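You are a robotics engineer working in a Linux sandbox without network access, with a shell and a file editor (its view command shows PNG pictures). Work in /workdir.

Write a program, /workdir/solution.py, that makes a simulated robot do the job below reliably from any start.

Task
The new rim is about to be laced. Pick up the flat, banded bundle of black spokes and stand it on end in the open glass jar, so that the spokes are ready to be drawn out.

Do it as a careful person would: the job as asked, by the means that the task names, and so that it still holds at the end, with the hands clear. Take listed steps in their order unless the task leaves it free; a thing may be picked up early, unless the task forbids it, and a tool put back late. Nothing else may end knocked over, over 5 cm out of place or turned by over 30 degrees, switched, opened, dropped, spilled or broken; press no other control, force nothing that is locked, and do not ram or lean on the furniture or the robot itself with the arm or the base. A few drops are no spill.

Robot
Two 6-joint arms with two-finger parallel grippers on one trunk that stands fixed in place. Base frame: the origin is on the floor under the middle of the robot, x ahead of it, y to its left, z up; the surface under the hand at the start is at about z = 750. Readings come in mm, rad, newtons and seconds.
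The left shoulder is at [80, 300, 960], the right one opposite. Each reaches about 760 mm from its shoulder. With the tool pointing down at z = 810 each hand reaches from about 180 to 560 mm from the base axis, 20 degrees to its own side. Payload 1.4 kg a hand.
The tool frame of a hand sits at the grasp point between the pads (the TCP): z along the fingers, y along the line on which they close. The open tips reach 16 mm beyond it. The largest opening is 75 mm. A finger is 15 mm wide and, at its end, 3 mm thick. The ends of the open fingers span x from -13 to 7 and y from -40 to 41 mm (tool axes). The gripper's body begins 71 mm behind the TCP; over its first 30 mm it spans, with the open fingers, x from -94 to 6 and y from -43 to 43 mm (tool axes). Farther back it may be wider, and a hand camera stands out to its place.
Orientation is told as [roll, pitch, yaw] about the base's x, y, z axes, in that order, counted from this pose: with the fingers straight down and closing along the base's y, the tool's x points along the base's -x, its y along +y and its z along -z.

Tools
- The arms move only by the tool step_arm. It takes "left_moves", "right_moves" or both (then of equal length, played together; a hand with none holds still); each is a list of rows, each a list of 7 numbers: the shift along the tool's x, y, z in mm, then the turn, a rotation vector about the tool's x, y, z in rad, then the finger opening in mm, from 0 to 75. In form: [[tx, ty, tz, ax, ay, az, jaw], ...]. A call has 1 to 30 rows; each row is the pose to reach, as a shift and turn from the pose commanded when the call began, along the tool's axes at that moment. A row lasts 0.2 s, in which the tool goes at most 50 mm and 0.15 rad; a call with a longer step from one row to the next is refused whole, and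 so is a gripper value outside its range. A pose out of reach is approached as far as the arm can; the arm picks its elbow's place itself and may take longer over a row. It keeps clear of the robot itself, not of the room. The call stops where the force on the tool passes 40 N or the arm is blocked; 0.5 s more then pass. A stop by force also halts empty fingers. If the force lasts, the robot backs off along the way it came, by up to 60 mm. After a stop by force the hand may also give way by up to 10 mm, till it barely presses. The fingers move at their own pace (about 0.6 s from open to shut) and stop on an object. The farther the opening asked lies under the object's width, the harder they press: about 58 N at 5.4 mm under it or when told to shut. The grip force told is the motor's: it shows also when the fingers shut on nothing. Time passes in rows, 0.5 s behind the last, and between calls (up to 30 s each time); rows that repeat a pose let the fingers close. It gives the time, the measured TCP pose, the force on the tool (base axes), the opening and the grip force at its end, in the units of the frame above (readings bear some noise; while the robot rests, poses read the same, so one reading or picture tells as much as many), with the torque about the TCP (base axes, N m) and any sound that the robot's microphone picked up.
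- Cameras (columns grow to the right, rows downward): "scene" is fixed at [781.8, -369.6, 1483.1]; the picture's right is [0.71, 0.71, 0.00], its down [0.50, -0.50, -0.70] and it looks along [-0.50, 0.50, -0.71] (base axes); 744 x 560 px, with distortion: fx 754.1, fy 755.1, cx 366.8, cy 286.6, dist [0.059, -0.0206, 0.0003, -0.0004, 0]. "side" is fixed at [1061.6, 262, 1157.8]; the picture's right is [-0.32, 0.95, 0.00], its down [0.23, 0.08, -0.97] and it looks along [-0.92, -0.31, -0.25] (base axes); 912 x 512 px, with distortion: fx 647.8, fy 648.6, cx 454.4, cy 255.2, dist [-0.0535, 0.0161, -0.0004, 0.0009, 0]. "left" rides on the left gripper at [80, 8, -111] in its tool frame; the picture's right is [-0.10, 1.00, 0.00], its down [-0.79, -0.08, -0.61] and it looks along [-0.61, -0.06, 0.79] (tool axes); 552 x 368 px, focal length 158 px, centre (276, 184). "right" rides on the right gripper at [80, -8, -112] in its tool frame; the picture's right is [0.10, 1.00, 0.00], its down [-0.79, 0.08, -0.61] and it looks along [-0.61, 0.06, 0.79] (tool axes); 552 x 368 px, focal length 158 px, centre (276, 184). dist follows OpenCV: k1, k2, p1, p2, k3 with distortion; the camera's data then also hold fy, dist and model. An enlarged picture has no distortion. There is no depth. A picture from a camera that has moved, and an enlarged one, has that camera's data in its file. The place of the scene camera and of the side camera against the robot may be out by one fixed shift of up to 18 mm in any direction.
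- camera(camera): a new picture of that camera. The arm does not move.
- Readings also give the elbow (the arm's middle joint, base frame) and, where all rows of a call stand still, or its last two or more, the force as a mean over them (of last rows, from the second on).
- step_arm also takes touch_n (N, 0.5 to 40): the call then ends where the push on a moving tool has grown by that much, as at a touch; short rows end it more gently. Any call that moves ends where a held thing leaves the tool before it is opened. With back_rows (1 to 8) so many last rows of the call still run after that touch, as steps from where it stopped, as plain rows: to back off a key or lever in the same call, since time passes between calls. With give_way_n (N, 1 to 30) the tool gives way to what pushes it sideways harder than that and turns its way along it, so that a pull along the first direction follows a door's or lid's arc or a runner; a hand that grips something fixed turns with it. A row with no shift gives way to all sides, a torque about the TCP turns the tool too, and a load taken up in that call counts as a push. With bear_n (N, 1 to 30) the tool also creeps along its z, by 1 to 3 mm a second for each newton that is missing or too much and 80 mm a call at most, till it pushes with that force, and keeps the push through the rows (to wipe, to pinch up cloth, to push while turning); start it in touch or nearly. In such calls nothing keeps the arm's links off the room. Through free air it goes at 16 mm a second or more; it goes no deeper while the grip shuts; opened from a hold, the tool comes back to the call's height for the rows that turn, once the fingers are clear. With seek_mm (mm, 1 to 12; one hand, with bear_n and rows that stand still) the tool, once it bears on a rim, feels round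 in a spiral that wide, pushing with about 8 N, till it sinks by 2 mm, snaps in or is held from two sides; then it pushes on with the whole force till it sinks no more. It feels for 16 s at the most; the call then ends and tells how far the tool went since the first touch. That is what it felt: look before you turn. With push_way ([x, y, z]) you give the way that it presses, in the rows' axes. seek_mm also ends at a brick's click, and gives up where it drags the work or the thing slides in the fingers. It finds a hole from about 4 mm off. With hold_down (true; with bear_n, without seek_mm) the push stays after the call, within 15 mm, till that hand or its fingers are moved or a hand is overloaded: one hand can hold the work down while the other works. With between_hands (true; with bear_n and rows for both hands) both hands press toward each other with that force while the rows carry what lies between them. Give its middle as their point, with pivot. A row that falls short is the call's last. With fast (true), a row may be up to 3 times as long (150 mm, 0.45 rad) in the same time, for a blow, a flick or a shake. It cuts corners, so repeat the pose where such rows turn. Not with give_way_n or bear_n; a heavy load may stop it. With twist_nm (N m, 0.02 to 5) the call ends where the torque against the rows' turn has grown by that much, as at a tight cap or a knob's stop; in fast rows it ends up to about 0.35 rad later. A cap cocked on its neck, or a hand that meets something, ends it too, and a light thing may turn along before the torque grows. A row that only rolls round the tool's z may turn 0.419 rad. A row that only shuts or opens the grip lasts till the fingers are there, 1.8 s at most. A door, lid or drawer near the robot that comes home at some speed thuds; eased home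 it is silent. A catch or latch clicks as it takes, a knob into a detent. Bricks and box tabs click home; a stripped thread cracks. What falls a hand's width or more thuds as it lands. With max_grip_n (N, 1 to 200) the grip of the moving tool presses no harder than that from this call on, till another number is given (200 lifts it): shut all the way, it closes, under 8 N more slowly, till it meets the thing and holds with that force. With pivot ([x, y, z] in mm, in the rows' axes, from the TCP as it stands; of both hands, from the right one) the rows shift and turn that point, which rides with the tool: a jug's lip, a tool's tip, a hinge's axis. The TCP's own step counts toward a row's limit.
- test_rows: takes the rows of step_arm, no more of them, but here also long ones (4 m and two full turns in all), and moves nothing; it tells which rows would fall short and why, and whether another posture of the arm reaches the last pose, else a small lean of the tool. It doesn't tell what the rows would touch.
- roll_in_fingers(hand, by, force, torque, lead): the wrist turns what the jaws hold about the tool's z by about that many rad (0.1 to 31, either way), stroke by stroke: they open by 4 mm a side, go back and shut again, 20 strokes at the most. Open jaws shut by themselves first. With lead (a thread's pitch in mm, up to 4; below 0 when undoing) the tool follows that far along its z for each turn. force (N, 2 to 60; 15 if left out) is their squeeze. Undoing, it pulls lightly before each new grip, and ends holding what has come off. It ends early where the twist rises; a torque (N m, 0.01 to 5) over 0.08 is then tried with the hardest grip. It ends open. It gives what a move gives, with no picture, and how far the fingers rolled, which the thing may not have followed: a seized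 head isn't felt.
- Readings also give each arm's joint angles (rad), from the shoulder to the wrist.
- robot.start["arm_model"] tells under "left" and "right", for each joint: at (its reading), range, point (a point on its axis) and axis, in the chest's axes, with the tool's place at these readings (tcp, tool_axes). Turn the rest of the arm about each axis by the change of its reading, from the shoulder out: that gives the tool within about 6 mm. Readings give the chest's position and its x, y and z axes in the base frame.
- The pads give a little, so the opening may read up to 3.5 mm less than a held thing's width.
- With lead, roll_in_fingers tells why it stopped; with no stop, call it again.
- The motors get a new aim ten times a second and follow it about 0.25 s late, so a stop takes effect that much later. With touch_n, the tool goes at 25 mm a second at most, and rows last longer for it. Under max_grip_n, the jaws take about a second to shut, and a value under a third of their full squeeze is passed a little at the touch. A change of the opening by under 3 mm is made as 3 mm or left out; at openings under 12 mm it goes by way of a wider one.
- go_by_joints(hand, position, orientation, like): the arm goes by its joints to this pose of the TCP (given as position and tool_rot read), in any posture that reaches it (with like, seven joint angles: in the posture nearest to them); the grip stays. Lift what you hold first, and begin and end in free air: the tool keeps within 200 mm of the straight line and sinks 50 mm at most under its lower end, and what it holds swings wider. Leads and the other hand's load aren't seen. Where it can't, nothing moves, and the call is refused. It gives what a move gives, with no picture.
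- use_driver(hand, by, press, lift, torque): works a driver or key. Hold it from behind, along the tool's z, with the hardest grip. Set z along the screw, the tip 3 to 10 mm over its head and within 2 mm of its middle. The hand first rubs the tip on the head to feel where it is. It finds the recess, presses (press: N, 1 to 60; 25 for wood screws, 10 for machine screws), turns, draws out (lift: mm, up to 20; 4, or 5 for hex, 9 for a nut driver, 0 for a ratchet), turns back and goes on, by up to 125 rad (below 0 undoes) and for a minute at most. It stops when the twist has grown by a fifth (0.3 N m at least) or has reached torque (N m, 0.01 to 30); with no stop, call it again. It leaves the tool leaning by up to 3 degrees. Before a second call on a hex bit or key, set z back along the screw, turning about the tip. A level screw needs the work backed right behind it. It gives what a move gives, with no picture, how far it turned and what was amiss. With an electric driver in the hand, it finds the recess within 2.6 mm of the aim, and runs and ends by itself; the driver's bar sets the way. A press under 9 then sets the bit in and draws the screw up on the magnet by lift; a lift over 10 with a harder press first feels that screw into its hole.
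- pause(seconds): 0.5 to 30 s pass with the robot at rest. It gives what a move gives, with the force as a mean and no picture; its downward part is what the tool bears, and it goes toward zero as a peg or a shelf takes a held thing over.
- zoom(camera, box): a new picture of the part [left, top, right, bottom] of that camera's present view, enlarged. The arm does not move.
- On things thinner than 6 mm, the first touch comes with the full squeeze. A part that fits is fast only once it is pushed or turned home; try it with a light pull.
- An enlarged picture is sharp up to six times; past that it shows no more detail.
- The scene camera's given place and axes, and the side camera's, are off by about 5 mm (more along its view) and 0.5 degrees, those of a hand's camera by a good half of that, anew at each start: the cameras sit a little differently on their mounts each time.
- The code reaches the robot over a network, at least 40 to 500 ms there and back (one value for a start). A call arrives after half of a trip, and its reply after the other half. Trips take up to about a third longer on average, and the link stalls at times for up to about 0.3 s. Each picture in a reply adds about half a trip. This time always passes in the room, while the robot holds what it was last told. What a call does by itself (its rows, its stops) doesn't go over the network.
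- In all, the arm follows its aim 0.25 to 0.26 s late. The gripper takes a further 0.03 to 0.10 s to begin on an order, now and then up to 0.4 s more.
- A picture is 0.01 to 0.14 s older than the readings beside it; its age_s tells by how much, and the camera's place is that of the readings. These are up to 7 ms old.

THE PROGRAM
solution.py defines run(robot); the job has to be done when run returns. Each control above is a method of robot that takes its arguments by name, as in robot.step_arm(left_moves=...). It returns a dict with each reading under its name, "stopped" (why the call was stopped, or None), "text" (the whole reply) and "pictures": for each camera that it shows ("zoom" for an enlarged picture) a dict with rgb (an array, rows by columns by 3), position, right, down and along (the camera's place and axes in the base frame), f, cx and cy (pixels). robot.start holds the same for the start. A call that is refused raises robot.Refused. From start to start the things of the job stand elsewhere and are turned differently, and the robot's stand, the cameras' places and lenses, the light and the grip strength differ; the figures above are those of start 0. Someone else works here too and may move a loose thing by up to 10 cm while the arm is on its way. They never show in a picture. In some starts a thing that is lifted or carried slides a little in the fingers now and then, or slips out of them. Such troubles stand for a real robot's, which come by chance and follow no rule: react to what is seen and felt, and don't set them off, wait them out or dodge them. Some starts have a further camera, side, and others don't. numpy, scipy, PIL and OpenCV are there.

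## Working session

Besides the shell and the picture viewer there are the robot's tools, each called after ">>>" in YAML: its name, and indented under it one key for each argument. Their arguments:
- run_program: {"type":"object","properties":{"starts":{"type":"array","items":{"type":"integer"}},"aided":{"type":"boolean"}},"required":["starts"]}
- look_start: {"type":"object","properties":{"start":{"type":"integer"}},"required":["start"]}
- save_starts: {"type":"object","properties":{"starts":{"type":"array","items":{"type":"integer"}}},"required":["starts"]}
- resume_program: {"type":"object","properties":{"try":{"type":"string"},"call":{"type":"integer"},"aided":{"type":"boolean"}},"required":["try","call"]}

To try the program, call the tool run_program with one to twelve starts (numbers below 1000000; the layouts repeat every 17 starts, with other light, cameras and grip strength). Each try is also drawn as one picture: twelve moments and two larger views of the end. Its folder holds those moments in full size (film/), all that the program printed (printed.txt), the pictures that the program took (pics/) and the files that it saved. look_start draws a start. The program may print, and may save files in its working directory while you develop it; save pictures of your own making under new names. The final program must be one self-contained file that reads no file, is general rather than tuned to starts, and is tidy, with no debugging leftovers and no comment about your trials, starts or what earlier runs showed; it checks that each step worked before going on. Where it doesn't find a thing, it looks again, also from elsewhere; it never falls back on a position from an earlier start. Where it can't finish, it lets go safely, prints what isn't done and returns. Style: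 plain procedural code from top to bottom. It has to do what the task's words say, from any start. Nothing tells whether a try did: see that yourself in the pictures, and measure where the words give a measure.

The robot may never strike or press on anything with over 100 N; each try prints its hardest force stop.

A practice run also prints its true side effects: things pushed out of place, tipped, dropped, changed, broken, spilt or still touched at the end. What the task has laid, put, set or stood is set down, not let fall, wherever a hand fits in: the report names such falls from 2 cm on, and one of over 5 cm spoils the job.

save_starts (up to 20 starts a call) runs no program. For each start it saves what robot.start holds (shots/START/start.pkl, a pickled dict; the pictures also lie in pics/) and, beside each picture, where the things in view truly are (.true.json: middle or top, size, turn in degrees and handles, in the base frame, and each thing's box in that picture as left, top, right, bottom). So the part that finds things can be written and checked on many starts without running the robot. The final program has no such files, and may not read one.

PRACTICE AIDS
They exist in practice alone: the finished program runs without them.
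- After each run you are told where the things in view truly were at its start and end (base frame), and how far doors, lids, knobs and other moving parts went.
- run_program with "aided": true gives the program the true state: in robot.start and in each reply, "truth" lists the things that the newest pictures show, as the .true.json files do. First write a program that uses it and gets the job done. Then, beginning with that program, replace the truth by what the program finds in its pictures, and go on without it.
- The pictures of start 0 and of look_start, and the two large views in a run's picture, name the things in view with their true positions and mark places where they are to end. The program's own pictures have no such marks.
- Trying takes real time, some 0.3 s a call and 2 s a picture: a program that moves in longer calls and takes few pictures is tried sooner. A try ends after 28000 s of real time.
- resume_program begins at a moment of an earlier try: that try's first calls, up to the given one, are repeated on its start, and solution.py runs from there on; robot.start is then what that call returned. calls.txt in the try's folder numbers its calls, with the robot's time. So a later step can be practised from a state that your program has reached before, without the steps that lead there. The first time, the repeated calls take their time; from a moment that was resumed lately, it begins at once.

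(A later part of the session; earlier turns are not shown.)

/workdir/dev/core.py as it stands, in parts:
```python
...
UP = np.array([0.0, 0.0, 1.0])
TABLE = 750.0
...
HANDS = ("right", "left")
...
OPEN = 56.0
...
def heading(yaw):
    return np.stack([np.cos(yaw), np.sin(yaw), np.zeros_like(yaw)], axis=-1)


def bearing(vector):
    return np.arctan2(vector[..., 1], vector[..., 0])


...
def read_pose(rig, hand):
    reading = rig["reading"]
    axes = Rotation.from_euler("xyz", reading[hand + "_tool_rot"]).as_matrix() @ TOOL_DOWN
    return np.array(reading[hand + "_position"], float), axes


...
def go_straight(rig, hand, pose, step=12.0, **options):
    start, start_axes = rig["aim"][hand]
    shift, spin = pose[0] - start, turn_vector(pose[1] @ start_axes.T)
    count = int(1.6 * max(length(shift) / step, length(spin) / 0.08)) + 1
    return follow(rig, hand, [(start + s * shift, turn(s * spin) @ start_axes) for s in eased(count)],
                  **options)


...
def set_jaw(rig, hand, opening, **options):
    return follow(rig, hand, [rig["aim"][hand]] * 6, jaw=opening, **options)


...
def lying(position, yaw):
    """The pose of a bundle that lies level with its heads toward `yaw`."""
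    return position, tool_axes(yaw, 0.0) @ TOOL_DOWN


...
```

>>> run_program:
  starts: [10,15,17,18]
  aided: true

```text
start 10: the program ran to its end; ended at 168 s after 87 calls; force stops 0; side effects: none; picture: runs/013_start10/film.png
truly, at the start (base frame, mm): bundle of spokes middle [547.0, -9.0, 752.0], turned -5.0 degrees; glass jar middle [530.0, 130.0, 801.0], turned -7.0 degrees; spoke nipple middle [713.0, 340.0, 876.0], turned 37.0 degrees; spanner middle [685.0, -300.0, 754.0], turned -78.0 degrees; spoke nipple middle [708.0, 374.0, 870.0], turned 27.0 degrees; spoke nipple middle [711.0, 409.0, 863.0], turned 42.0 degrees; spoke nipple middle [722.0, 442.0, 853.0], turned 23.0 degrees; spoke 3 anticlockwise of the valve hole middle [771.0, 358.0, 842.0], turned to -0.0 degrees (shut 0.0, open 25.0); spoke 5 anticlockwise of the valve hole middle [774.0, 342.0, 842.0], turned to 0.0 degrees (shut 0.0, open 25.0); spoke 4 anticlockwise of the valve hole middle [778.0, 368.0, 867.0], turned to -0.0 degrees (shut 0.0, open 25.0); spoke 2 anticlockwise of the valve hole middle [777.0, 383.0, 862.0], turned to -0.0 degrees (shut 0.0, open 25.0); spoke 1 anticlockwise of the valve hole middle [783.0, 419.0, 825.0], turned to -0.0 degrees (shut 0.0, open 25.0); spoke 6 anticlockwise of the valve hole middle [806.0, 309.0, 867.0], turned to -0.0 degrees (shut 0.0, open 25.0); axle nut middle [790.0, -235.0, 754.0], turned -90.0 degrees; spoke 7 anticlockwise of the valve hole middle [815.0, 292.0, 842.0], turned to 0.0 degrees (shut 0.0, open 25.0); spoke 27 anticlockwise of the valve hole middle [793.0, 432.0, 822.0], turned to -0.0 degrees (shut 0.0, open 25.0)
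truly, at the end (base frame, mm): bundle of spokes middle [533.0, 134.0, 815.0], turned 49.0 degrees; glass jar middle [530.0, 130.0, 801.0], turned -7.0 degrees; spoke nipple middle [708.0, 374.0, 870.0], turned 27.0 degrees; spoke nipple middle [711.0, 409.0, 863.0], turned 42.0 degrees; spoke nipple middle [713.0, 340.0, 876.0], turned 37.0 degrees; spoke nipple middle [722.0, 442.0, 853.0], turned 23.0 degrees; spanner middle [685.0, -300.0, 754.0], turned -78.0 degrees; spoke 2 anticlockwise of the valve hole middle [777.0, 383.0, 862.0], turned to -0.0 degrees (shut 0.0, open 25.0); spoke 3 anticlockwise of the valve hole middle [771.0, 358.0, 842.0], turned to -0.0 degrees (shut 0.0, open 25.0)
truly, parts that move: spoke 3 anticlockwise of the valve hole turns from 0 (shut) to 25 (open) degrees: -0 at the start, -0 to -0 on the way, -0 at the end; spoke 5 anticlockwise of the valve hole turns from 0 (shut) to 25 (open) degrees: 0 at the start, 0 to 0 on the way, 0 at the end; spoke 4 anticlockwise of the valve hole turns from 0 (shut) to 25 (open) degrees: -0 at the start, -0 to -0 on the way, -0 at the end; spoke 2 anticlockwise of the valve hole turns from 0 (shut) to 25 (open) degrees: -0 at the start, -0 to -0 on the way, -0 at the end; spoke 1 anticlockwise of the valve hole turns from 0 (shut) to 25 (open) degrees: -0 at the start, -0 to -0 on the way, -0 at the end; spoke 6 anticlockwise of the valve hole turns from 0 (shut) to 25 (open) degrees: -0 at the start, -0 to -0 on the way, -0 at the end; spoke 7 anticlockwise of the valve hole turns from 0 (shut) to 25 (open) degrees: 0 at the start, 0 to 0 on the way, 0 at the end; spoke 27 anticlockwise of the valve hole turns from 0 (shut) to 25 (open) degrees: -0 at the start, -0 to -0 on the way, -0 at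 the end
The bundle stands in the jar.

start 15: the program ran to its end; ended at 149 s after 88 calls; force stops 0; side effects: none; picture: runs/013_start15/film.png
truly, at the start (base frame, mm): bundle of spokes middle [530.0, -50.0, 752.0], turned 70.0 degrees; glass jar middle [650.0, 50.0, 801.0], turned -90.0 degrees; spoke nipple middle [713.0, 290.0, 876.0], turned 37.0 degrees; spanner middle [685.0, -350.0, 754.0], turned -78.0 degrees; spoke nipple middle [725.0, 256.0, 878.0], turned 32.0 degrees; spoke nipple middle [744.0, 226.0, 878.0], turned 31.0 degrees; spoke 3 anticlockwise of the valve hole middle [771.0, 308.0, 842.0], turned to -0.0 degrees (shut 0.0, open 25.0); spoke 5 anticlockwise of the valve hole middle [774.0, 292.0, 842.0], turned to 0.0 degrees (shut 0.0, open 25.0); spoke 4 anticlockwise of the valve hole middle [778.0, 318.0, 867.0], turned to -0.0 degrees (shut 0.0, open 25.0); spoke 2 anticlockwise of the valve hole middle [777.0, 333.0, 862.0], turned to -0.0 degrees (shut 0.0, open 25.0); spoke nipple middle [768.0, 200.0, 875.0], turned 34.0 degrees; spoke 1 anticlockwise of the valve hole middle [783.0, 369.0, 825.0], turned to -0.0 degrees (shut 0.0, open 25.0); spoke 27 anticlockwise of the valve hole middle [793.0, 382.0, 822.0], turned to -0.0 degrees (shut 0.0, open 25.0); spoke 6 anticlockwise of the valve hole middle [806.0, 259.0, 867.0], turned to -0.0 degrees (shut 0.0, open 25.0); spoke nipple middle [798.0, 181.0, 870.0], turned 22.0 degrees; spoke 28 anticlockwise of the valve hole middle [803.0, 390.0, 846.0], turned to -0.0 degrees (shut 0.0, open 25.0)
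truly, at the end (base frame, mm): bundle of spokes middle [675.0, 39.0, 827.0], turned -24.0 degrees; glass jar middle [650.0, 50.0, 801.0], turned -90.0 degrees; spanner middle [685.0, -350.0, 754.0], turned -78.0 degrees; spoke nipple middle [713.0, 290.0, 876.0], turned 37.0 degrees; spoke nipple middle [725.0, 256.0, 878.0], turned 32.0 degrees
truly, parts that move: spoke 3 anticlockwise of the valve hole turns from 0 (shut) to 25 (open) degrees: -0 at the start, -0 to -0 on the way, -0 at the end; spoke 5 anticlockwise of the valve hole turns from 0 (shut) to 25 (open) degrees: 0 at the start, 0 to 0 on the way, 0 at the end; spoke 4 anticlockwise of the valve hole turns from 0 (shut) to 25 (open) degrees: -0 at the start, -0 to -0 on the way, -0 at the end; spoke 2 anticlockwise of the valve hole turns from 0 (shut) to 25 (open) degrees: -0 at the start, -0 to -0 on the way, -0 at the end; spoke 1 anticlockwise of the valve hole turns from 0 (shut) to 25 (open) degrees: -0 at the start, -0 to -0 on the way, -0 at the end; spoke 27 anticlockwise of the valve hole turns from 0 (shut) to 25 (open) degrees: -0 at the start, -0 to -0 on the way, -0 at the end; spoke 6 anticlockwise of the valve hole turns from 0 (shut) to 25 (open) degrees: -0 at the start, -0 to -0 on the way, -0 at the end; spoke 28 anticlockwise of the valve hole turns from 0 (shut) to 25 (open) degrees: -0 at the start, -0 to -0 on the way, -0 at the end
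The bundle stands in the jar.

start 17: the program ran to its end; ended at 107 s after 52 calls; force stops 0; side effects: none; picture: runs/013_start17/film.png
truly, at the start (base frame, mm): bundle of spokes middle [442.0, 21.0, 752.0], turned 80.0 degrees; glass jar middle [537.0, 8.0, 801.0], turned 74.0 degrees; spanner middle [635.0, -300.0, 754.0], turned -78.0 degrees; spoke nipple middle [675.0, 306.0, 878.0], turned 32.0 degrees; spoke nipple middle [694.0, 276.0, 878.0], turned 31.0 degrees; spoke 3 anticlockwise of the valve hole middle [721.0, 358.0, 842.0], turned to -0.0 degrees (shut 0.0, open 25.0); spoke 5 anticlockwise of the valve hole middle [724.0, 342.0, 842.0], turned to 0.0 degrees (shut 0.0, open 25.0); spoke 4 anticlockwise of the valve hole middle [728.0, 368.0, 867.0], turned to -0.0 degrees (shut 0.0, open 25.0); spoke 2 anticlockwise of the valve hole middle [727.0, 383.0, 862.0], turned to -0.0 degrees (shut 0.0, open 25.0); spoke 6 anticlockwise of the valve hole middle [756.0, 309.0, 867.0], turned to -0.0 degrees (shut 0.0, open 25.0); spoke 1 anticlockwise of the valve hole middle [733.0, 419.0, 825.0], turned to -0.0 degrees (shut 0.0, open 25.0); spoke 7 anticlockwise of the valve hole middle [765.0, 292.0, 842.0], turned to 0.0 degrees (shut 0.0, open 25.0); spoke 8 anticlockwise of the valve hole middle [768.0, 299.0, 868.0], turned to 0.0 degrees (shut 0.0, open 25.0); axle nut middle [740.0, -235.0, 754.0], turned -90.0 degrees; spoke 27 anticlockwise of the valve hole middle [743.0, 432.0, 822.0], turned to -0.0 degrees (shut 0.0, open 25.0); spoke 9 anticlockwise of the valve hole middle [778.0, 285.0, 836.0], turned to 0.0 degrees (shut 0.0, open 25.0)
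truly, at the end (base frame, mm): bundle of spokes middle [561.0, -7.0, 828.0], turned -32.0 degrees; glass jar middle [537.0, 8.0, 801.0], turned 74.0 degrees; spoke nipple middle [675.0, 306.0, 878.0], turned 32.0 degrees; spanner middle [635.0, -300.0, 754.0], turned -78.0 degrees; kitchen scale tare button middle [644.0, -575.0, 769.0], slid to -0.0 (shut 0.0, open 2.0); spoke nipple middle [694.0, 276.0, 878.0], turned 31.0 degrees; spoke 2 anticlockwise of the valve hole middle [727.0, 383.0, 862.0], turned to -0.0 degrees (shut 0.0, open 25.0); spoke 3 anticlockwise of the valve hole middle [721.0, 358.0, 842.0], turned to -0.0 degrees (shut 0.0, open 25.0); spoke 4 anticlockwise of the valve hole middle [728.0, 368.0, 867.0], turned to -0.0 degrees (shut 0.0, open 25.0); spoke 5 anticlockwise of the valve hole middle [724.0, 342.0, 842.0], turned to 0.0 degrees (shut 0.0, open 25.0); spoke 1 anticlockwise of the valve hole middle [733.0, 419.0, 825.0], turned to -0.0 degrees (shut 0.0, open 25.0); spoke 27 anticlockwise of the valve hole middle [743.0, 432.0, 822.0], turned to -0.0 degrees (shut 0.0, open 25.0); spoke 28 anticlockwise of the valve hole middle [753.0, 440.0, 846.0], turned to -0.0 degrees (shut 0.0, open 25.0); spoke 6 anticlockwise of the valve hole middle [756.0, 309.0, 867.0], turned to -0.0 degrees (shut 0.0, open 25.0); spoke 26 anticlockwise of the valve hole middle [764.0, 448.0, 838.0], turned to -0.0 degrees (shut 0.0, open 25.0); kitchen scale middle [730.0, -520.0, 759.0], turned -90.0 degrees
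truly, parts that move: spoke 3 anticlockwise of the valve hole turns from 0 (shut) to 25 (open) degrees: -0 at the start, -0 to -0 on the way, -0 at the end; spoke 5 anticlockwise of the valve hole turns from 0 (shut) to 25 (open) degrees: 0 at the start, 0 to 0 on the way, 0 at the end; spoke 4 anticlockwise of the valve hole turns from 0 (shut) to 25 (open) degrees: -0 at the start, -0 to -0 on the way, -0 at the end; spoke 2 anticlockwise of the valve hole turns from 0 (shut) to 25 (open) degrees: -0 at the start, -0 to -0 on the way, -0 at the end; spoke 6 anticlockwise of the valve hole turns from 0 (shut) to 25 (open) degrees: -0 at the start, -0 to -0 on the way, -0 at the end; spoke 1 anticlockwise of the valve hole turns from 0 (shut) to 25 (open) degrees: -0 at the start, -0 to -0 on the way, -0 at the end; spoke 7 anticlockwise of the valve hole turns from 0 (shut) to 25 (open) degrees: 0 at the start, 0 to 0 on the way, 0 at the end; spoke 8 anticlockwise of the valve hole turns from 0 (shut) to 25 (open) degrees: 0 at the start, 0 to 0 on the way, 0 at the end
The bundle stands in the jar.

start 18: the program ran to its end; ended at 130 s after 84 calls; force stops 0; side effects: none; picture: runs/013_start18/film.png
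truly, at the start (base frame, mm): bundle of spokes middle [515.0, -112.0, 752.0], turned -55.0 degrees; glass jar middle [475.0, 109.0, 801.0], turned -42.0 degrees; spoke nipple middle [663.0, 340.0, 876.0], turned 37.0 degrees; spoke nipple middle [658.0, 374.0, 870.0], turned 27.0 degrees; spanner middle [635.0, -300.0, 754.0], turned -78.0 degrees; spoke nipple middle [675.0, 306.0, 878.0], turned 32.0 degrees; spoke nipple middle [661.0, 409.0, 863.0], turned 42.0 degrees; spoke nipple middle [694.0, 276.0, 878.0], turned 31.0 degrees; spoke nipple middle [718.0, 250.0, 875.0], turned 34.0 degrees; spoke 3 anticlockwise of the valve hole middle [721.0, 358.0, 842.0], turned to -0.0 degrees (shut 0.0, open 25.0); spoke 5 anticlockwise of the valve hole middle [724.0, 342.0, 842.0], turned to 0.0 degrees (shut 0.0, open 25.0); spoke 4 anticlockwise of the valve hole middle [728.0, 368.0, 867.0], turned to -0.0 degrees (shut 0.0, open 25.0); spoke 2 anticlockwise of the valve hole middle [727.0, 383.0, 862.0], turned to -0.0 degrees (shut 0.0, open 25.0); spoke nipple middle [748.0, 231.0, 870.0], turned 22.0 degrees; spoke 6 anticlockwise of the valve hole middle [756.0, 309.0, 867.0], turned to -0.0 degrees (shut 0.0, open 25.0); spoke 1 anticlockwise of the valve hole middle [733.0, 419.0, 825.0], turned to -0.0 degrees (shut 0.0, open 25.0)
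truly, at the end (base frame, mm): bundle of spokes middle [495.0, 131.0, 828.0], turned 47.0 degrees; glass jar middle [475.0, 109.0, 801.0], turned -42.0 degrees; spoke nipple middle [658.0, 374.0, 870.0], turned 27.0 degrees; spoke nipple middle [661.0, 409.0, 863.0], turned 42.0 degrees; spoke nipple middle [663.0, 340.0, 876.0], turned 37.0 degrees; spoke nipple middle [675.0, 306.0, 878.0], turned 32.0 degrees; spanner middle [635.0, -300.0, 754.0], turned -78.0 degrees; spoke nipple middle [694.0, 276.0, 878.0], turned 31.0 degrees; kitchen scale tare button middle [644.0, -575.0, 769.0], slid to -0.0 (shut 0.0, open 2.0); spoke 2 anticlockwise of the valve hole middle [727.0, 383.0, 862.0], turned to -0.0 degrees (shut 0.0, open 25.0); spoke 3 anticlockwise of the valve hole middle [721.0, 358.0, 842.0], turned to -0.0 degrees (shut 0.0, open 25.0); spoke 4 anticlockwise of the valve hole middle [728.0, 368.0, 867.0], turned to -0.0 degrees (shut 0.0, open 25.0); spoke 5 anticlockwise of the valve hole middle [724.0, 342.0, 842.0], turned to 0.0 degrees (shut 0.0, open 25.0); spoke 1 anticlockwise of the valve hole middle [733.0, 419.0, 825.0], turned to -0.0 degrees (shut 0.0, open 25.0); spoke nipple middle [718.0, 250.0, 875.0], turned 34.0 degrees; spoke 27 anticlockwise of the valve hole middle [743.0, 432.0, 822.0], turned to -0.0 degrees (shut 0.0, open 25.0)
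truly, parts that move: spoke 3 anticlockwise of the valve hole turns from 0 (shut) to 25 (open) degrees: -0 at the start, -0 to -0 on the way, -0 at the end; spoke 5 anticlockwise of the valve hole turns from 0 (shut) to 25 (open) degrees: 0 at the start, 0 to 0 on the way, 0 at the end; spoke 4 anticlockwise of the valve hole turns from 0 (shut) to 25 (open) degrees: -0 at the start, -0 to -0 on the way, -0 at the end; spoke 2 anticlockwise of the valve hole turns from 0 (shut) to 25 (open) degrees: -0 at the start, -0 to -0 on the way, -0 at the end; spoke 6 anticlockwise of the valve hole turns from 0 (shut) to 25 (open) degrees: -0 at the start, -0 to -0 on the way, -0 at the end; spoke 1 anticlockwise of the valve hole turns from 0 (shut) to 25 (open) degrees: -0 at the start, -0 to -0 on the way, -0 at the end; kitchen scale tare button slides from 0 (shut) to 2 (open) mm: -0 at the start, -0 to -0 on the way, -0 at the end; spoke 27 anticlockwise of the valve hole turns from 0 (shut) to 25 (open) degrees: -0 at the start, -0 to -0 on the way, -0 at the end
The bundle stands in the jar.
```

```bash
cd /workdir/runs; cat 013_start10/log.txt; for s in 15 17 18; do echo; grep -v '^fit_bundle.*q\(0.9\|1.0\)' 013_start$s/log.txt | grep -v '^fit_jar scene q0.[78]'; done
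```

```text
fit_jar scene q0.80 at[537. 137. 750.] d[-3. -3. -0.] tilt[0. 0.] err[ 7.  7. -0.]
find_bundle 0.91 [554.  -4. 752.]
choose_plan 0.72 left [-55.   0.  20.] direct False at[554.  -4. 752.] yaw -4
fit_jar scene q0.24 at[536. 136. 750.] d[-7. 13.  0.] tilt[ 0. -0.] err[6. 6. 0.]
find_bundle 0.82 [544. -10. 752.]
fit_bundle left q0.80 at[543. -11. 753.] d[-1. -1.  1.] [-2.  1. -1.] err[-4. -2.  1.] tilt 0
fit_jar left q0.76 at[520. 127. 744.] d[-2. -7.  5.] tilt[-2. -1.] err[-10.  -3.  -6.]
fit_bundle left q0.67 at[543.  -9. 752.] d[-0.  2. -1.] [-0. -1.  0.] err[-4. -0. -0.] tilt 0
fit_bundle left q0.63 at[544.  -6. 752.] d[1. 3. 0.] [0. 0. 0.] err[-3.  3. -0.] tilt 0
touch_down True t32 at[483.  -6. 768.] lag[ 2. -2. 22.] F[ 2. -2.  7.] gap 56.1
set_jaw True t34 at[484.  -6. 768.] lag[ 2. -2. 22.] F[ 2. -1.  7.] gap 37.4
fit_jar scene q0.15 at[425.   7. 750.] d[ 7. -2.  0.] tilt[ 0. -0.] err[-105. -123.    0.]
choose_place 0.94 [464. -46. 752.] -72
fit_jar scene q0.10 at[552.  87. 750.] d[-2. -1. -0.] tilt[-0.  0.] err[ 22. -43.  -0.]
touch_down True t56 at[448.  10. 768.] lag[-2.  1. 16.] F[-0.  0.  7.] gap 37.4
set_jaw True t58 at[454.   9. 769.] lag[ 4.  1. 17.] F[1. 2. 8.] gap 56.4
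fit_jar scene q0.79 at[537. 137. 750.] d[-3. -3. -0.] tilt[ 0. -0.] err[ 7.  7. -0.]
standing_match scene 0.38 lean 3 TRUE tilt 0 foot[  92. -106.   -2.] jar[530.0, 130.0, 801.0] 0
find_bundle 0.90 [472. -52. 752.]
choose_plan 1.00 right [ 52.   0. -11.] direct True at[472. -52. 752.] yaw -76
fit_jar scene q0.38 at[538. 140. 750.] d[-1. -7. -0.] tilt[0. 0.] err[ 8. 10. -0.]
find_bundle 0.89 [463. -59. 752.]
fit_bundle right q0.96 at[463. -59. 750.] d[-0. -0. -2.] [-1. -0.  0.] err[-4. -2. -2.] tilt 0
fit_jar right q0.16 at[530. 131. 729.] d[ 2.  9. -7.] tilt[ 1. -1.] err[  0.   1. -21.]
fit_bundle right q0.93 at[465. -57. 750.] d[-1.  2.  0.] [-0. -1. -0.] err[-2.  0. -2.] tilt 0
fit_bundle right q0.96 at[465. -56. 749.] d[-1.  1. -2.] [-0. -0.  0.] err[-2.  1. -3.] tilt 0
touch_down True t96 at[ 479. -108.  764.] lag[ 1.  3. 16.] F[-4. -2.  5.] gap 56.1
set_jaw True t98 at[ 475. -110.  764.] lag[-3.  1. 16.] F[-3.  0.  6.] gap 37.6
fit_jar scene q0.83 at[537. 136. 750.] d[-1. -5.  0.] tilt[ 0. -0.] err[7. 6. 0.]
fit_bundle right q0.89 at[404. 140. 929.] d[-5. -2. -3.] [ 1. -0. -0.] err[ 1. -4.  1.] tilt 60
fit_jar right q0.69 at[533. 122. 751.] d[-3. -0.  3.] tilt[-0. -1.] err[ 3. -8.  1.]
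fit_jar scene q0.59 at[537. 137. 750.] d[-2. -4.  0.] tilt[0. 0.] err[7. 7. 0.]
fit_bundle right q0.90 at[528. 127. 933.] d[ 0. -0.  0.] [ 0.  0. -0.] err[ 4. -3. -2.] tilt 83
fit_bundle right q0.87 at[536. 129. 939.] d[-0. -0.  0.] [-0.  0. -0.] err[ 4. -3. -1.] tilt 86
fit_bundle right q0.91 at[539. 133. 893.] d[0. 0. 0.] [-0. -0.  0.] err[ 4. -2. -2.] tilt 87
fit_jar right q0.20 at[529. 127. 748.] d[-4.  5. -3.] tilt[1. 1.] err[-1. -3. -2.]
release  TRUE tilt 85 foot[14. -3.  0.] jar[530.0, 130.0, 801.0] 0
set_jaw True t149 at[546. 139. 890.] lag[-4. -2. -6.] F[-3. -3.  1.] gap 55.5
standing_match right 0.70 lean 35 TRUE tilt 54 foot[-39.   0.   1.] jar[530.0, 130.0, 801.0] 0
set_jaw True t156 at[526. 122. 955.] lag[ 1.  2. -5.] F[ 3.  3. -1.] gap 55.5
fit_jar scene q0.64 at[537. 136. 750.] d[ 1. -4. -0.] tilt[ 0. -0.] err[ 7.  6. -0.]
standing_match scene 0.92 lean 32 TRUE tilt 54 foot[-39.   0.   1.] jar[530.0, 130.0, 801.0] 0

find_bundle 0.88 [505. -48. 752.]
choose_plan 0.81 right [-55.   0.   0.] direct False at[505. -48. 752.] yaw 72
find_bundle 0.70 [521. -41. 752.]
fit_bundle right q0.63 at[527. -41. 750.] d[ 1. -6. -2.] [-0. -0. -9.] err[-3.  9. -2.] tilt 0
fit_jar right q0.28 at[603.  27. 764.] d[-9. -3.  4.] tilt[-1.  3.] err[-47. -23.  14.]
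choose_plan 0.78 right [-28.   0.  20.] direct False at[527. -41. 750.] yaw 71
find_bundle 0.88 [533. -43. 752.]
fit_bundle right q0.84 at[532. -43. 750.] d[ 0.  0. -2.] [-1. -1. -1.] err[ 2.  7. -2.] tilt 0
fit_jar right q0.26 at[707.  -6. 747.] d[-6. -6. -1.] tilt[-2.  1.] err[ 57. -56.  -3.]
fit_bundle right q0.82 at[530. -43. 749.] d[-1.  2. -1.] [ 0. -0.  0.] err[ 0.  7. -3.] tilt 0
fit_bundle right q0.74 at[530. -42. 749.] d[1. 0. 0.] [-0.  0.  0.] err[ 0.  8. -3.] tilt 0
touch_down True t37 at[520. -73. 768.] lag[ 1. -0. 19.] F[-5. -2.  6.] gap 56.1
set_jaw True t39 at[518. -72. 768.] lag[-1.  1. 19.] F[-2. -1.  7.] gap 37.3
choose_place 0.95 [430.  -2. 749.] 71
touch_down True t54 at[423. -30. 769.] lag[ 0. -1. 11.] F[-2. -2.  6.] gap 37.3
set_jaw True t57 at[426. -31. 771.] lag[ 3. -2. 13.] F[ 0. -0.  1.] gap 56.4
standing_match scene 0.37 lean 34 TRUE tilt 0 foot[-206.  180.   -2.] jar[650.0, 50.0, 801.0] 0
find_bundle 0.91 [407.  -6. 752.]
choose_plan 1.00 left [ 52.   0. -11.] direct True at[407.  -6. 752.] yaw 68
find_bundle 0.89 [426.  -0. 752.]
fit_jar left q0.48 at[654.  64. 732.] d[-1.  3. -4.] tilt[2. 2.] err[  4.  14. -18.]
touch_down True t92 at[455.  48. 765.] lag[ 3. -2. 20.] F[-3.  2.  7.] gap 55.8
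set_jaw True t94 at[455.  47. 765.] lag[ 3. -3. 19.] F[-2.  2.  7.] gap 37.6
fit_jar left q0.69 at[649.  61. 736.] d[-2. -1.  0.] tilt[1. 1.] err[ -1.  11. -14.]
fit_bundle left q0.89 at[659.  56. 926.] d[ 1. -0. -1.] [-0. -0.  0.] err[  6.   5. -11.] tilt 86
fit_jar left q0.31 at[650.  54. 740.] d[ 1. -7.  5.] tilt[-0.  1.] err[  0.   4. -10.]
release  TRUE tilt 87 foot[17.  6.  1.] jar[650.0, 50.0, 801.0] 0
set_jaw True t137 at[668.  46. 876.] lag[-7.  2. -9.] F[-2.  1. -0.] gap 55.4
standing_match left 0.90 lean 25 TRUE tilt 79 foot[13.  0.  0.] jar[650.0, 50.0, 801.0] 0
set_jaw True t143 at[644.  56. 942.] lag[ 3. -1. -4.] F[ 5. -2. -1.] gap 55.4

find_bundle 0.91 [429.  49. 752.]
choose_plan 0.32 left [ 52.   0. -11.] direct True at[429.  49. 752.] yaw 80
find_bundle 0.91 [452.  15. 752.]
fit_jar left q0.84 at[551.   6. 753.] d[ 4.  1. -0.] tilt[-0. -2.] err[14. -2.  3.]
touch_down True t36 at[458.  71. 769.] lag[ 3. -2. 20.] F[-5.  2.  8.] gap 55.6
set_jaw True t38 at[459.  70. 769.] lag[ 4. -3. 20.] F[-3.  2.  7.] gap 37.6
fit_jar left q0.75 at[536.  -9. 754.] d[ 1. -3.  1.] tilt[-2. -1.] err[ -1. -17.   4.]
fit_jar scene q0.63 at[526.  35. 750.] d[-0. -2.  0.] tilt[ 0. -0.] err[-11.  27.   0.]
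fit_jar left q0.27 at[536.  -6. 758.] d[0. 3. 4.] tilt[-2. -1.] err[ -1. -14.   8.]
release  TRUE tilt 85 foot[16.  1.  1.] jar[537.0, 8.0, 801.0] 0
set_jaw True t94 at[548.  -1. 895.] lag[-4.  2. -5.] F[-2.  2.  0.] gap 55.6
standing_match left 0.84 lean 19 TRUE tilt 81 foot[17. -0.  1.] jar[537.0, 8.0, 801.0] 0
set_jaw True t100 at[526.  13. 960.] lag[ 2. -1. -4.] F[ 3. -2. -2.] gap 55.6

find_bundle 0.91 [ 514. -104.  752.]
choose_plan 0.87 right [-55.   0.   0.] direct False at[ 514. -104.  752.] yaw -56
find_bundle 0.81 [ 511. -113.  752.]
fit_bundle right q0.82 at[ 516. -114.  747.] d[ 4.  4. -5.] [0. 3. 2.] err[ 1. -2. -5.] tilt 0
fit_jar right q0.42 at[499. 110. 741.] d[-5. -1.  8.] tilt[-0. -1.] err[24.  1. -9.]
fit_bundle right q0.82 at[ 518. -118.  746.] d[ 4. -0. -0.] [-0. -1. -0.] err[ 3. -6. -6.] tilt 0
fit_bundle right q0.80 at[ 519. -118.  746.] d[ 1.  1. -0.] [ 0. -0.  0.] err[ 4. -6. -6.] tilt 0
touch_down True t26 at[492. -71. 767.] lag[ 4.  2. 24.] F[-3. -1.  7.] gap 56.1
set_jaw True t28 at[489. -72. 766.] lag[ 2.  1. 24.] F[-3. -1.  8.] gap 37.5
choose_place 0.98 [ 499. -138.  746.] -73
touch_down True t42 at[488. -84. 767.] lag[ 0.  2. 14.] F[-2. -0.  6.] gap 37.5
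set_jaw True t44 at[494. -82. 768.] lag[ 7.  5. 15.] F[4. 1. 5.] gap 56.4
standing_match scene 0.36 lean 37 TRUE tilt 0 foot[158. -56.  -2.] jar[475.0, 109.0, 801.0] 0
find_bundle 0.91 [ 501. -120.  752.]
choose_plan 1.00 right [ 52.   0. -11.] direct True at[ 501. -120.  752.] yaw -68
find_bundle 0.86 [ 504. -128.  752.]
fit_jar right q0.05 at[518.  49. 733.] d[2. 2. 1.] tilt[ 0. -0.] err[ 43. -60. -17.]
touch_down True t74 at[ 526. -186.  768.] lag[ 1.  2. 27.] F[-5. -0.  8.] gap 56.4
set_jaw True t76 at[ 526. -186.  768.] lag[ 2.  2. 27.] F[-8. -2.  8.] gap 37.5
fit_jar right q0.75 at[470. 126. 747.] d[-5.  2.  3.] tilt[2. 2.] err[-5. 17. -3.]
fit_bundle right q0.89 at[477. 122. 948.] d[ 1. -0. -0.] [-0. -0. -0.] err[5. 9. 6.] tilt 82
fit_bundle right q0.89 at[481. 124. 936.] d[-1. -0.  1.] [-0.  0. -0.] err[5. 9. 7.] tilt 84
fit_bundle right q0.84 at[486. 129. 873.] d[-0. -0. -0.] [-0.  1.  0.] err[ 4. 10.  7.] tilt 84
fit_jar right q0.31 at[472. 125. 756.] d[ 2. -1. 10.] tilt[2. 3.] err[-3. 16.  6.]
release  TRUE tilt 84 foot[21. -1.  2.] jar[475.0, 109.0, 801.0] 0
set_jaw True t118 at[490. 124. 898.] lag[-1. -1.  0.] F[-2. -1.  1.] gap 55.5
standing_match right 0.92 lean 18 TRUE tilt 82 foot[19.  0.  1.] jar[475.0, 109.0, 801.0] 0
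set_jaw True t123 at[472. 106. 963.] lag[ 2.  2. -4.] F[ 3.  3. -2.] gap 55.5
```

```bash
cd /workdir; tail -22 runs/013_start10/calls.txt | cut -c1-170; cat dev/t_rel.py
```

```text
66 129.1 s zoom
67 130.8 s step_arm
68 131.1 s camera
69 131.6 s zoom
70 135.3 s step_arm
71 135.6 s camera
72 136.1 s zoom
73 136.7 s zoom
74 141.9 s step_arm
75 143.6 s step_arm
76 145.2 s step_arm
77 146.7 s step_arm
78 147.0 s camera
79 149.4 s step_arm
80 152.3 s step_arm
81 152.6 s camera
82 153.1 s zoom
83 155.6 s step_arm
84 163.3 s step_arm
85 163.7 s camera
86 165.8 s zoom
87 167.3 s zoom

def run(robot):
    np.set_printoptions(precision=1, suppress=True, linewidth=200)
    h='right'
    rig={'robot':robot,'reading':robot.pause(seconds=.5),'jaw':{h:0. for h in HANDS}}
    rig['aim']={k:read_pose(rig,k) for k in HANDS}
    def truth(tag):
        T={o['name']:o for o in robot.camera(camera=h)['truth']}
        b,j=T['bundle of spokes'],T['glass jar']
        t,y=np.radians(b['tilt']),np.radians(b['yaw'])
        ax=np.cos(t)*heading(y)+np.sin(t)*UP
        if b['tilt']>90: ax=abs(np.cos(t))*heading(y)+np.sin(t)*UP
        foot=np.array(b['centre'])-74*ax; jar=np.r_[j['centre'][:2],TABLE]
        A=lying(foot,bearing(read_pose(rig,h)[1][:,2]))[1]
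        print(tag,'foot',A.T@(foot-jar),'lean',np.degrees(A.T@ax)[:2],'jar',j['centre'],j['tilt'])
        return foot,ax,jar
    yaw=bearing(read_pose(rig,h)[1][:,2])
    def quiet():
        import io,contextlib
        with contextlib.redirect_stdout(io.StringIO()): return truth('')
    def carry(f0,a0,f1,a1):
        Rm=turn(np.cross(a0,a1)); P,A=read_pose(rig,h)
        return f1+Rm@(P-f0),Rm@A
    for F,L,Y in TESTS:
        for dz in (35,22,12,3):
            foot,ax,jar=quiet()
            f1=jar+dz*UP+F*heading(yaw)+Y*np.cross(UP,heading(yaw))
            nudge(rig,h,carry(foot,ax,f1,standing(f1,yaw,np.radians(L))[1][:,0]),step=5)
        f0,a0,_=truth('down %s %s %s'%(F,L,Y))
        set_jaw(rig,h,OPEN); robot.pause(seconds=4); f1,a1,_=truth('   open')
        if a1[2]<np.cos(.45): return
        nudge(rig,h,carry(f0,a0,f1,a1),step=5); set_jaw(rig,h,0.)
        go_straight(rig,h,shifted(rig['aim'][h],45*UP-10*heading(yaw)),step=5)
TESTS=[(16,5,0),(12,7,0),(20,3,3),(12,4,0),(12,7,5),(8,8,0),(8,5,-4),(4,12,0),(4,8,0),(0,15,0),(-4,18,0)]
```

```bash
cd /workdir/dev; cat > t_rel2.py <<'EOF'

def run(robot):
    np.set_printoptions(precision=1, suppress=True, linewidth=200)
    h='right'
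    rig={'robot':robot,'reading':robot.pause(seconds=.5),'jaw':{h:0. for h in HANDS}}
    rig['aim']={k:read_pose(rig,k) for k in HANDS}
    def truth(tag):
        T={o['name']:o for o in robot.camera(camera=h)['truth']}
        b,j=T['bundle of spokes'],T['glass jar']
        t,y=np.radians(b['tilt']),np.radians(b['yaw'])
        ax=np.cos(t)*heading(y)+np.sin(t)*UP
        foot=np.array(b['centre'])-74*ax; jar=np.r_[j['centre'][:2],TABLE]
        A=lying(foot,bearing(read_pose(rig,h)[1][:,2]))[1]
        print(tag,'foot',A.T@(foot-jar),'lean',np.degrees(A.T@ax)[:2],'jar',j['centre'],j['tilt'],'gap',rig['reading'][h+'_finger_gap'])
    truth('held')
    set_jaw(rig,h,OPEN); truth('open')
    for k in range(3):
        robot.pause(seconds=3); truth('wait')
    position, axes = read_pose(rig, h)
    go_straight(rig, h, (position - 30 * axes[:, 2] + 60 * UP, axes)); truth('back')
EOF
cat core.py t_rel2.py > ../solution.py
```

```text
(no output)
```

>>> resume_program:
  try: "013_start10"
  call: 78
  aided: true

```text
start 10: the program ran to its end; ended at 168 s after 12 calls; force stops 0; side effects: none; picture: runs/014_start10/film.png
truly, at the start (base frame, mm): bundle of spokes middle [547.0, -9.0, 752.0], turned -5.0 degrees; glass jar middle [530.0, 130.0, 801.0], turned -7.0 degrees; spoke nipple middle [713.0, 340.0, 876.0], turned 37.0 degrees; spanner middle [685.0, -300.0, 754.0], turned -78.0 degrees; spoke nipple middle [708.0, 374.0, 870.0], turned 27.0 degrees; spoke nipple middle [711.0, 409.0, 863.0], turned 42.0 degrees; spoke nipple middle [722.0, 442.0, 853.0], turned 23.0 degrees; spoke 3 anticlockwise of the valve hole middle [771.0, 358.0, 842.0], turned to -0.0 degrees (shut 0.0, open 25.0); spoke 5 anticlockwise of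 the valve hole middle [774.0, 342.0, 842.0], turned to 0.0 degrees (shut 0.0, open 25.0); spoke 4 anticlockwise of the valve hole middle [778.0, 368.0, 867.0], turned to -0.0 degrees (shut 0.0, open 25.0); spoke 2 anticlockwise of the valve hole middle [777.0, 383.0, 862.0], turned to -0.0 degrees (shut 0.0, open 25.0); spoke 1 anticlockwise of the valve hole middle [783.0, 419.0, 825.0], turned to -0.0 degrees (shut 0.0, open 25.0); spoke 6 anticlockwise of the valve hole middle [806.0, 309.0, 867.0], turned to -0.0 degrees (shut 0.0, open 25.0); axle nut middle [790.0, -235.0, 754.0], turned -90.0 degrees; spoke 7 anticlockwise of the valve hole middle [815.0, 292.0, 842.0], turned to 0.0 degrees (shut 0.0, open 25.0); spoke 27 anticlockwise of the valve hole middle [793.0, 432.0, 822.0], turned to -0.0 degrees (shut 0.0, open 25.0)
truly, at the end (base frame, mm): bundle of spokes middle [550.0, 146.0, 827.0], turned 39.0 degrees; glass jar middle [530.0, 130.0, 801.0], turned -7.0 degrees; spoke nipple middle [713.0, 340.0, 876.0], turned 37.0 degrees; spoke nipple middle [708.0, 374.0, 870.0], turned 27.0 degrees; spoke 6 anticlockwise of the valve hole middle [806.0, 309.0, 867.0], turned to -0.0 degrees (shut 0.0, open 25.0); spoke 5 anticlockwise of the valve hole middle [774.0, 342.0, 842.0], turned to 0.0 degrees (shut 0.0, open 25.0); spoke 8 anticlockwise of the valve hole middle [818.0, 299.0, 868.0], turned to 0.0 degrees (shut 0.0, open 25.0); spoke nipple middle [711.0, 409.0, 863.0], turned 42.0 degrees; spoke 7 anticlockwise of the valve hole middle [815.0, 292.0, 842.0], turned to 0.0 degrees (shut 0.0, open 25.0); spoke 3 anticlockwise of the valve hole middle [771.0, 358.0, 842.0], turned to -0.0 degrees (shut 0.0, open 25.0); spoke 4 anticlockwise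 of the valve hole middle [778.0, 368.0, 867.0], turned to -0.0 degrees (shut 0.0, open 25.0); spoke 9 anticlockwise of the valve hole middle [828.0, 285.0, 836.0], turned to 0.0 degrees (shut 0.0, open 25.0); spoke 2 anticlockwise of the valve hole middle [777.0, 383.0, 862.0], turned to -0.0 degrees (shut 0.0, open 25.0); spoke nipple middle [722.0, 442.0, 853.0], turned 23.0 degrees; spoke 10 anticlockwise of the valve hole middle [878.0, 283.0, 850.0], turned to 0.0 degrees (shut 0.0, open 25.0); spoke 1 anticlockwise of the valve hole middle [783.0, 419.0, 825.0], turned to -0.0 degrees (shut 0.0, open 25.0)
truly, parts that move: spoke 3 anticlockwise of the valve hole turns from 0 (shut) to 25 (open) degrees: -0 at the start, -0 to -0 on the way, -0 at the end; spoke 5 anticlockwise of the valve hole turns from 0 (shut) to 25 (open) degrees: 0 at the start, 0 to 0 on the way, 0 at the end; spoke 4 anticlockwise of the valve hole turns from 0 (shut) to 25 (open) degrees: -0 at the start, -0 to -0 on the way, -0 at the end; spoke 2 anticlockwise of the valve hole turns from 0 (shut) to 25 (open) degrees: -0 at the start, -0 to -0 on the way, -0 at the end; spoke 1 anticlockwise of the valve hole turns from 0 (shut) to 25 (open) degrees: -0 at the start, -0 to -0 on the way, -0 at the end; spoke 6 anticlockwise of the valve hole turns from 0 (shut) to 25 (open) degrees: -0 at the start, -0 to -0 on the way, -0 at the end; spoke 7 anticlockwise of the valve hole turns from 0 (shut) to 25 (open) degrees: 0 at the start, 0 to 0 on the way, 0 at the end; spoke 27 anticlockwise of the valve hole turns from 0 (shut) to 25 (open) degrees: -0 at the start, -0 to -0 on the way, -0 at the end
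held foot [13.5 -3.2  4.3] lean [ 5.  -0.1] jar [530.0, 130.0, 801.0] 0 gap 37.6
open foot [ 8.9 -0.7  4.9] lean [12.9 -0.9] jar [530.0, 130.0, 801.0] 0 gap 55.5
wait foot [ 8.9 -0.7  4.9] lean [12.9 -0.9] jar [530.0, 130.0, 801.0] 0 gap 55.5
wait foot [ 8.9 -0.7  4.9] lean [12.9 -0.9] jar [530.0, 130.0, 801.0] 0 gap 55.5
wait foot [ 8.9 -0.7  4.9] lean [12.9 -0.9] jar [530.0, 130.0, 801.0] 0 gap 55.5
back foot [ 8.9 -0.7  4.9] lean [12.9 -0.8] jar [530.0, 130.0, 801.0] 0 gap 55.5
```

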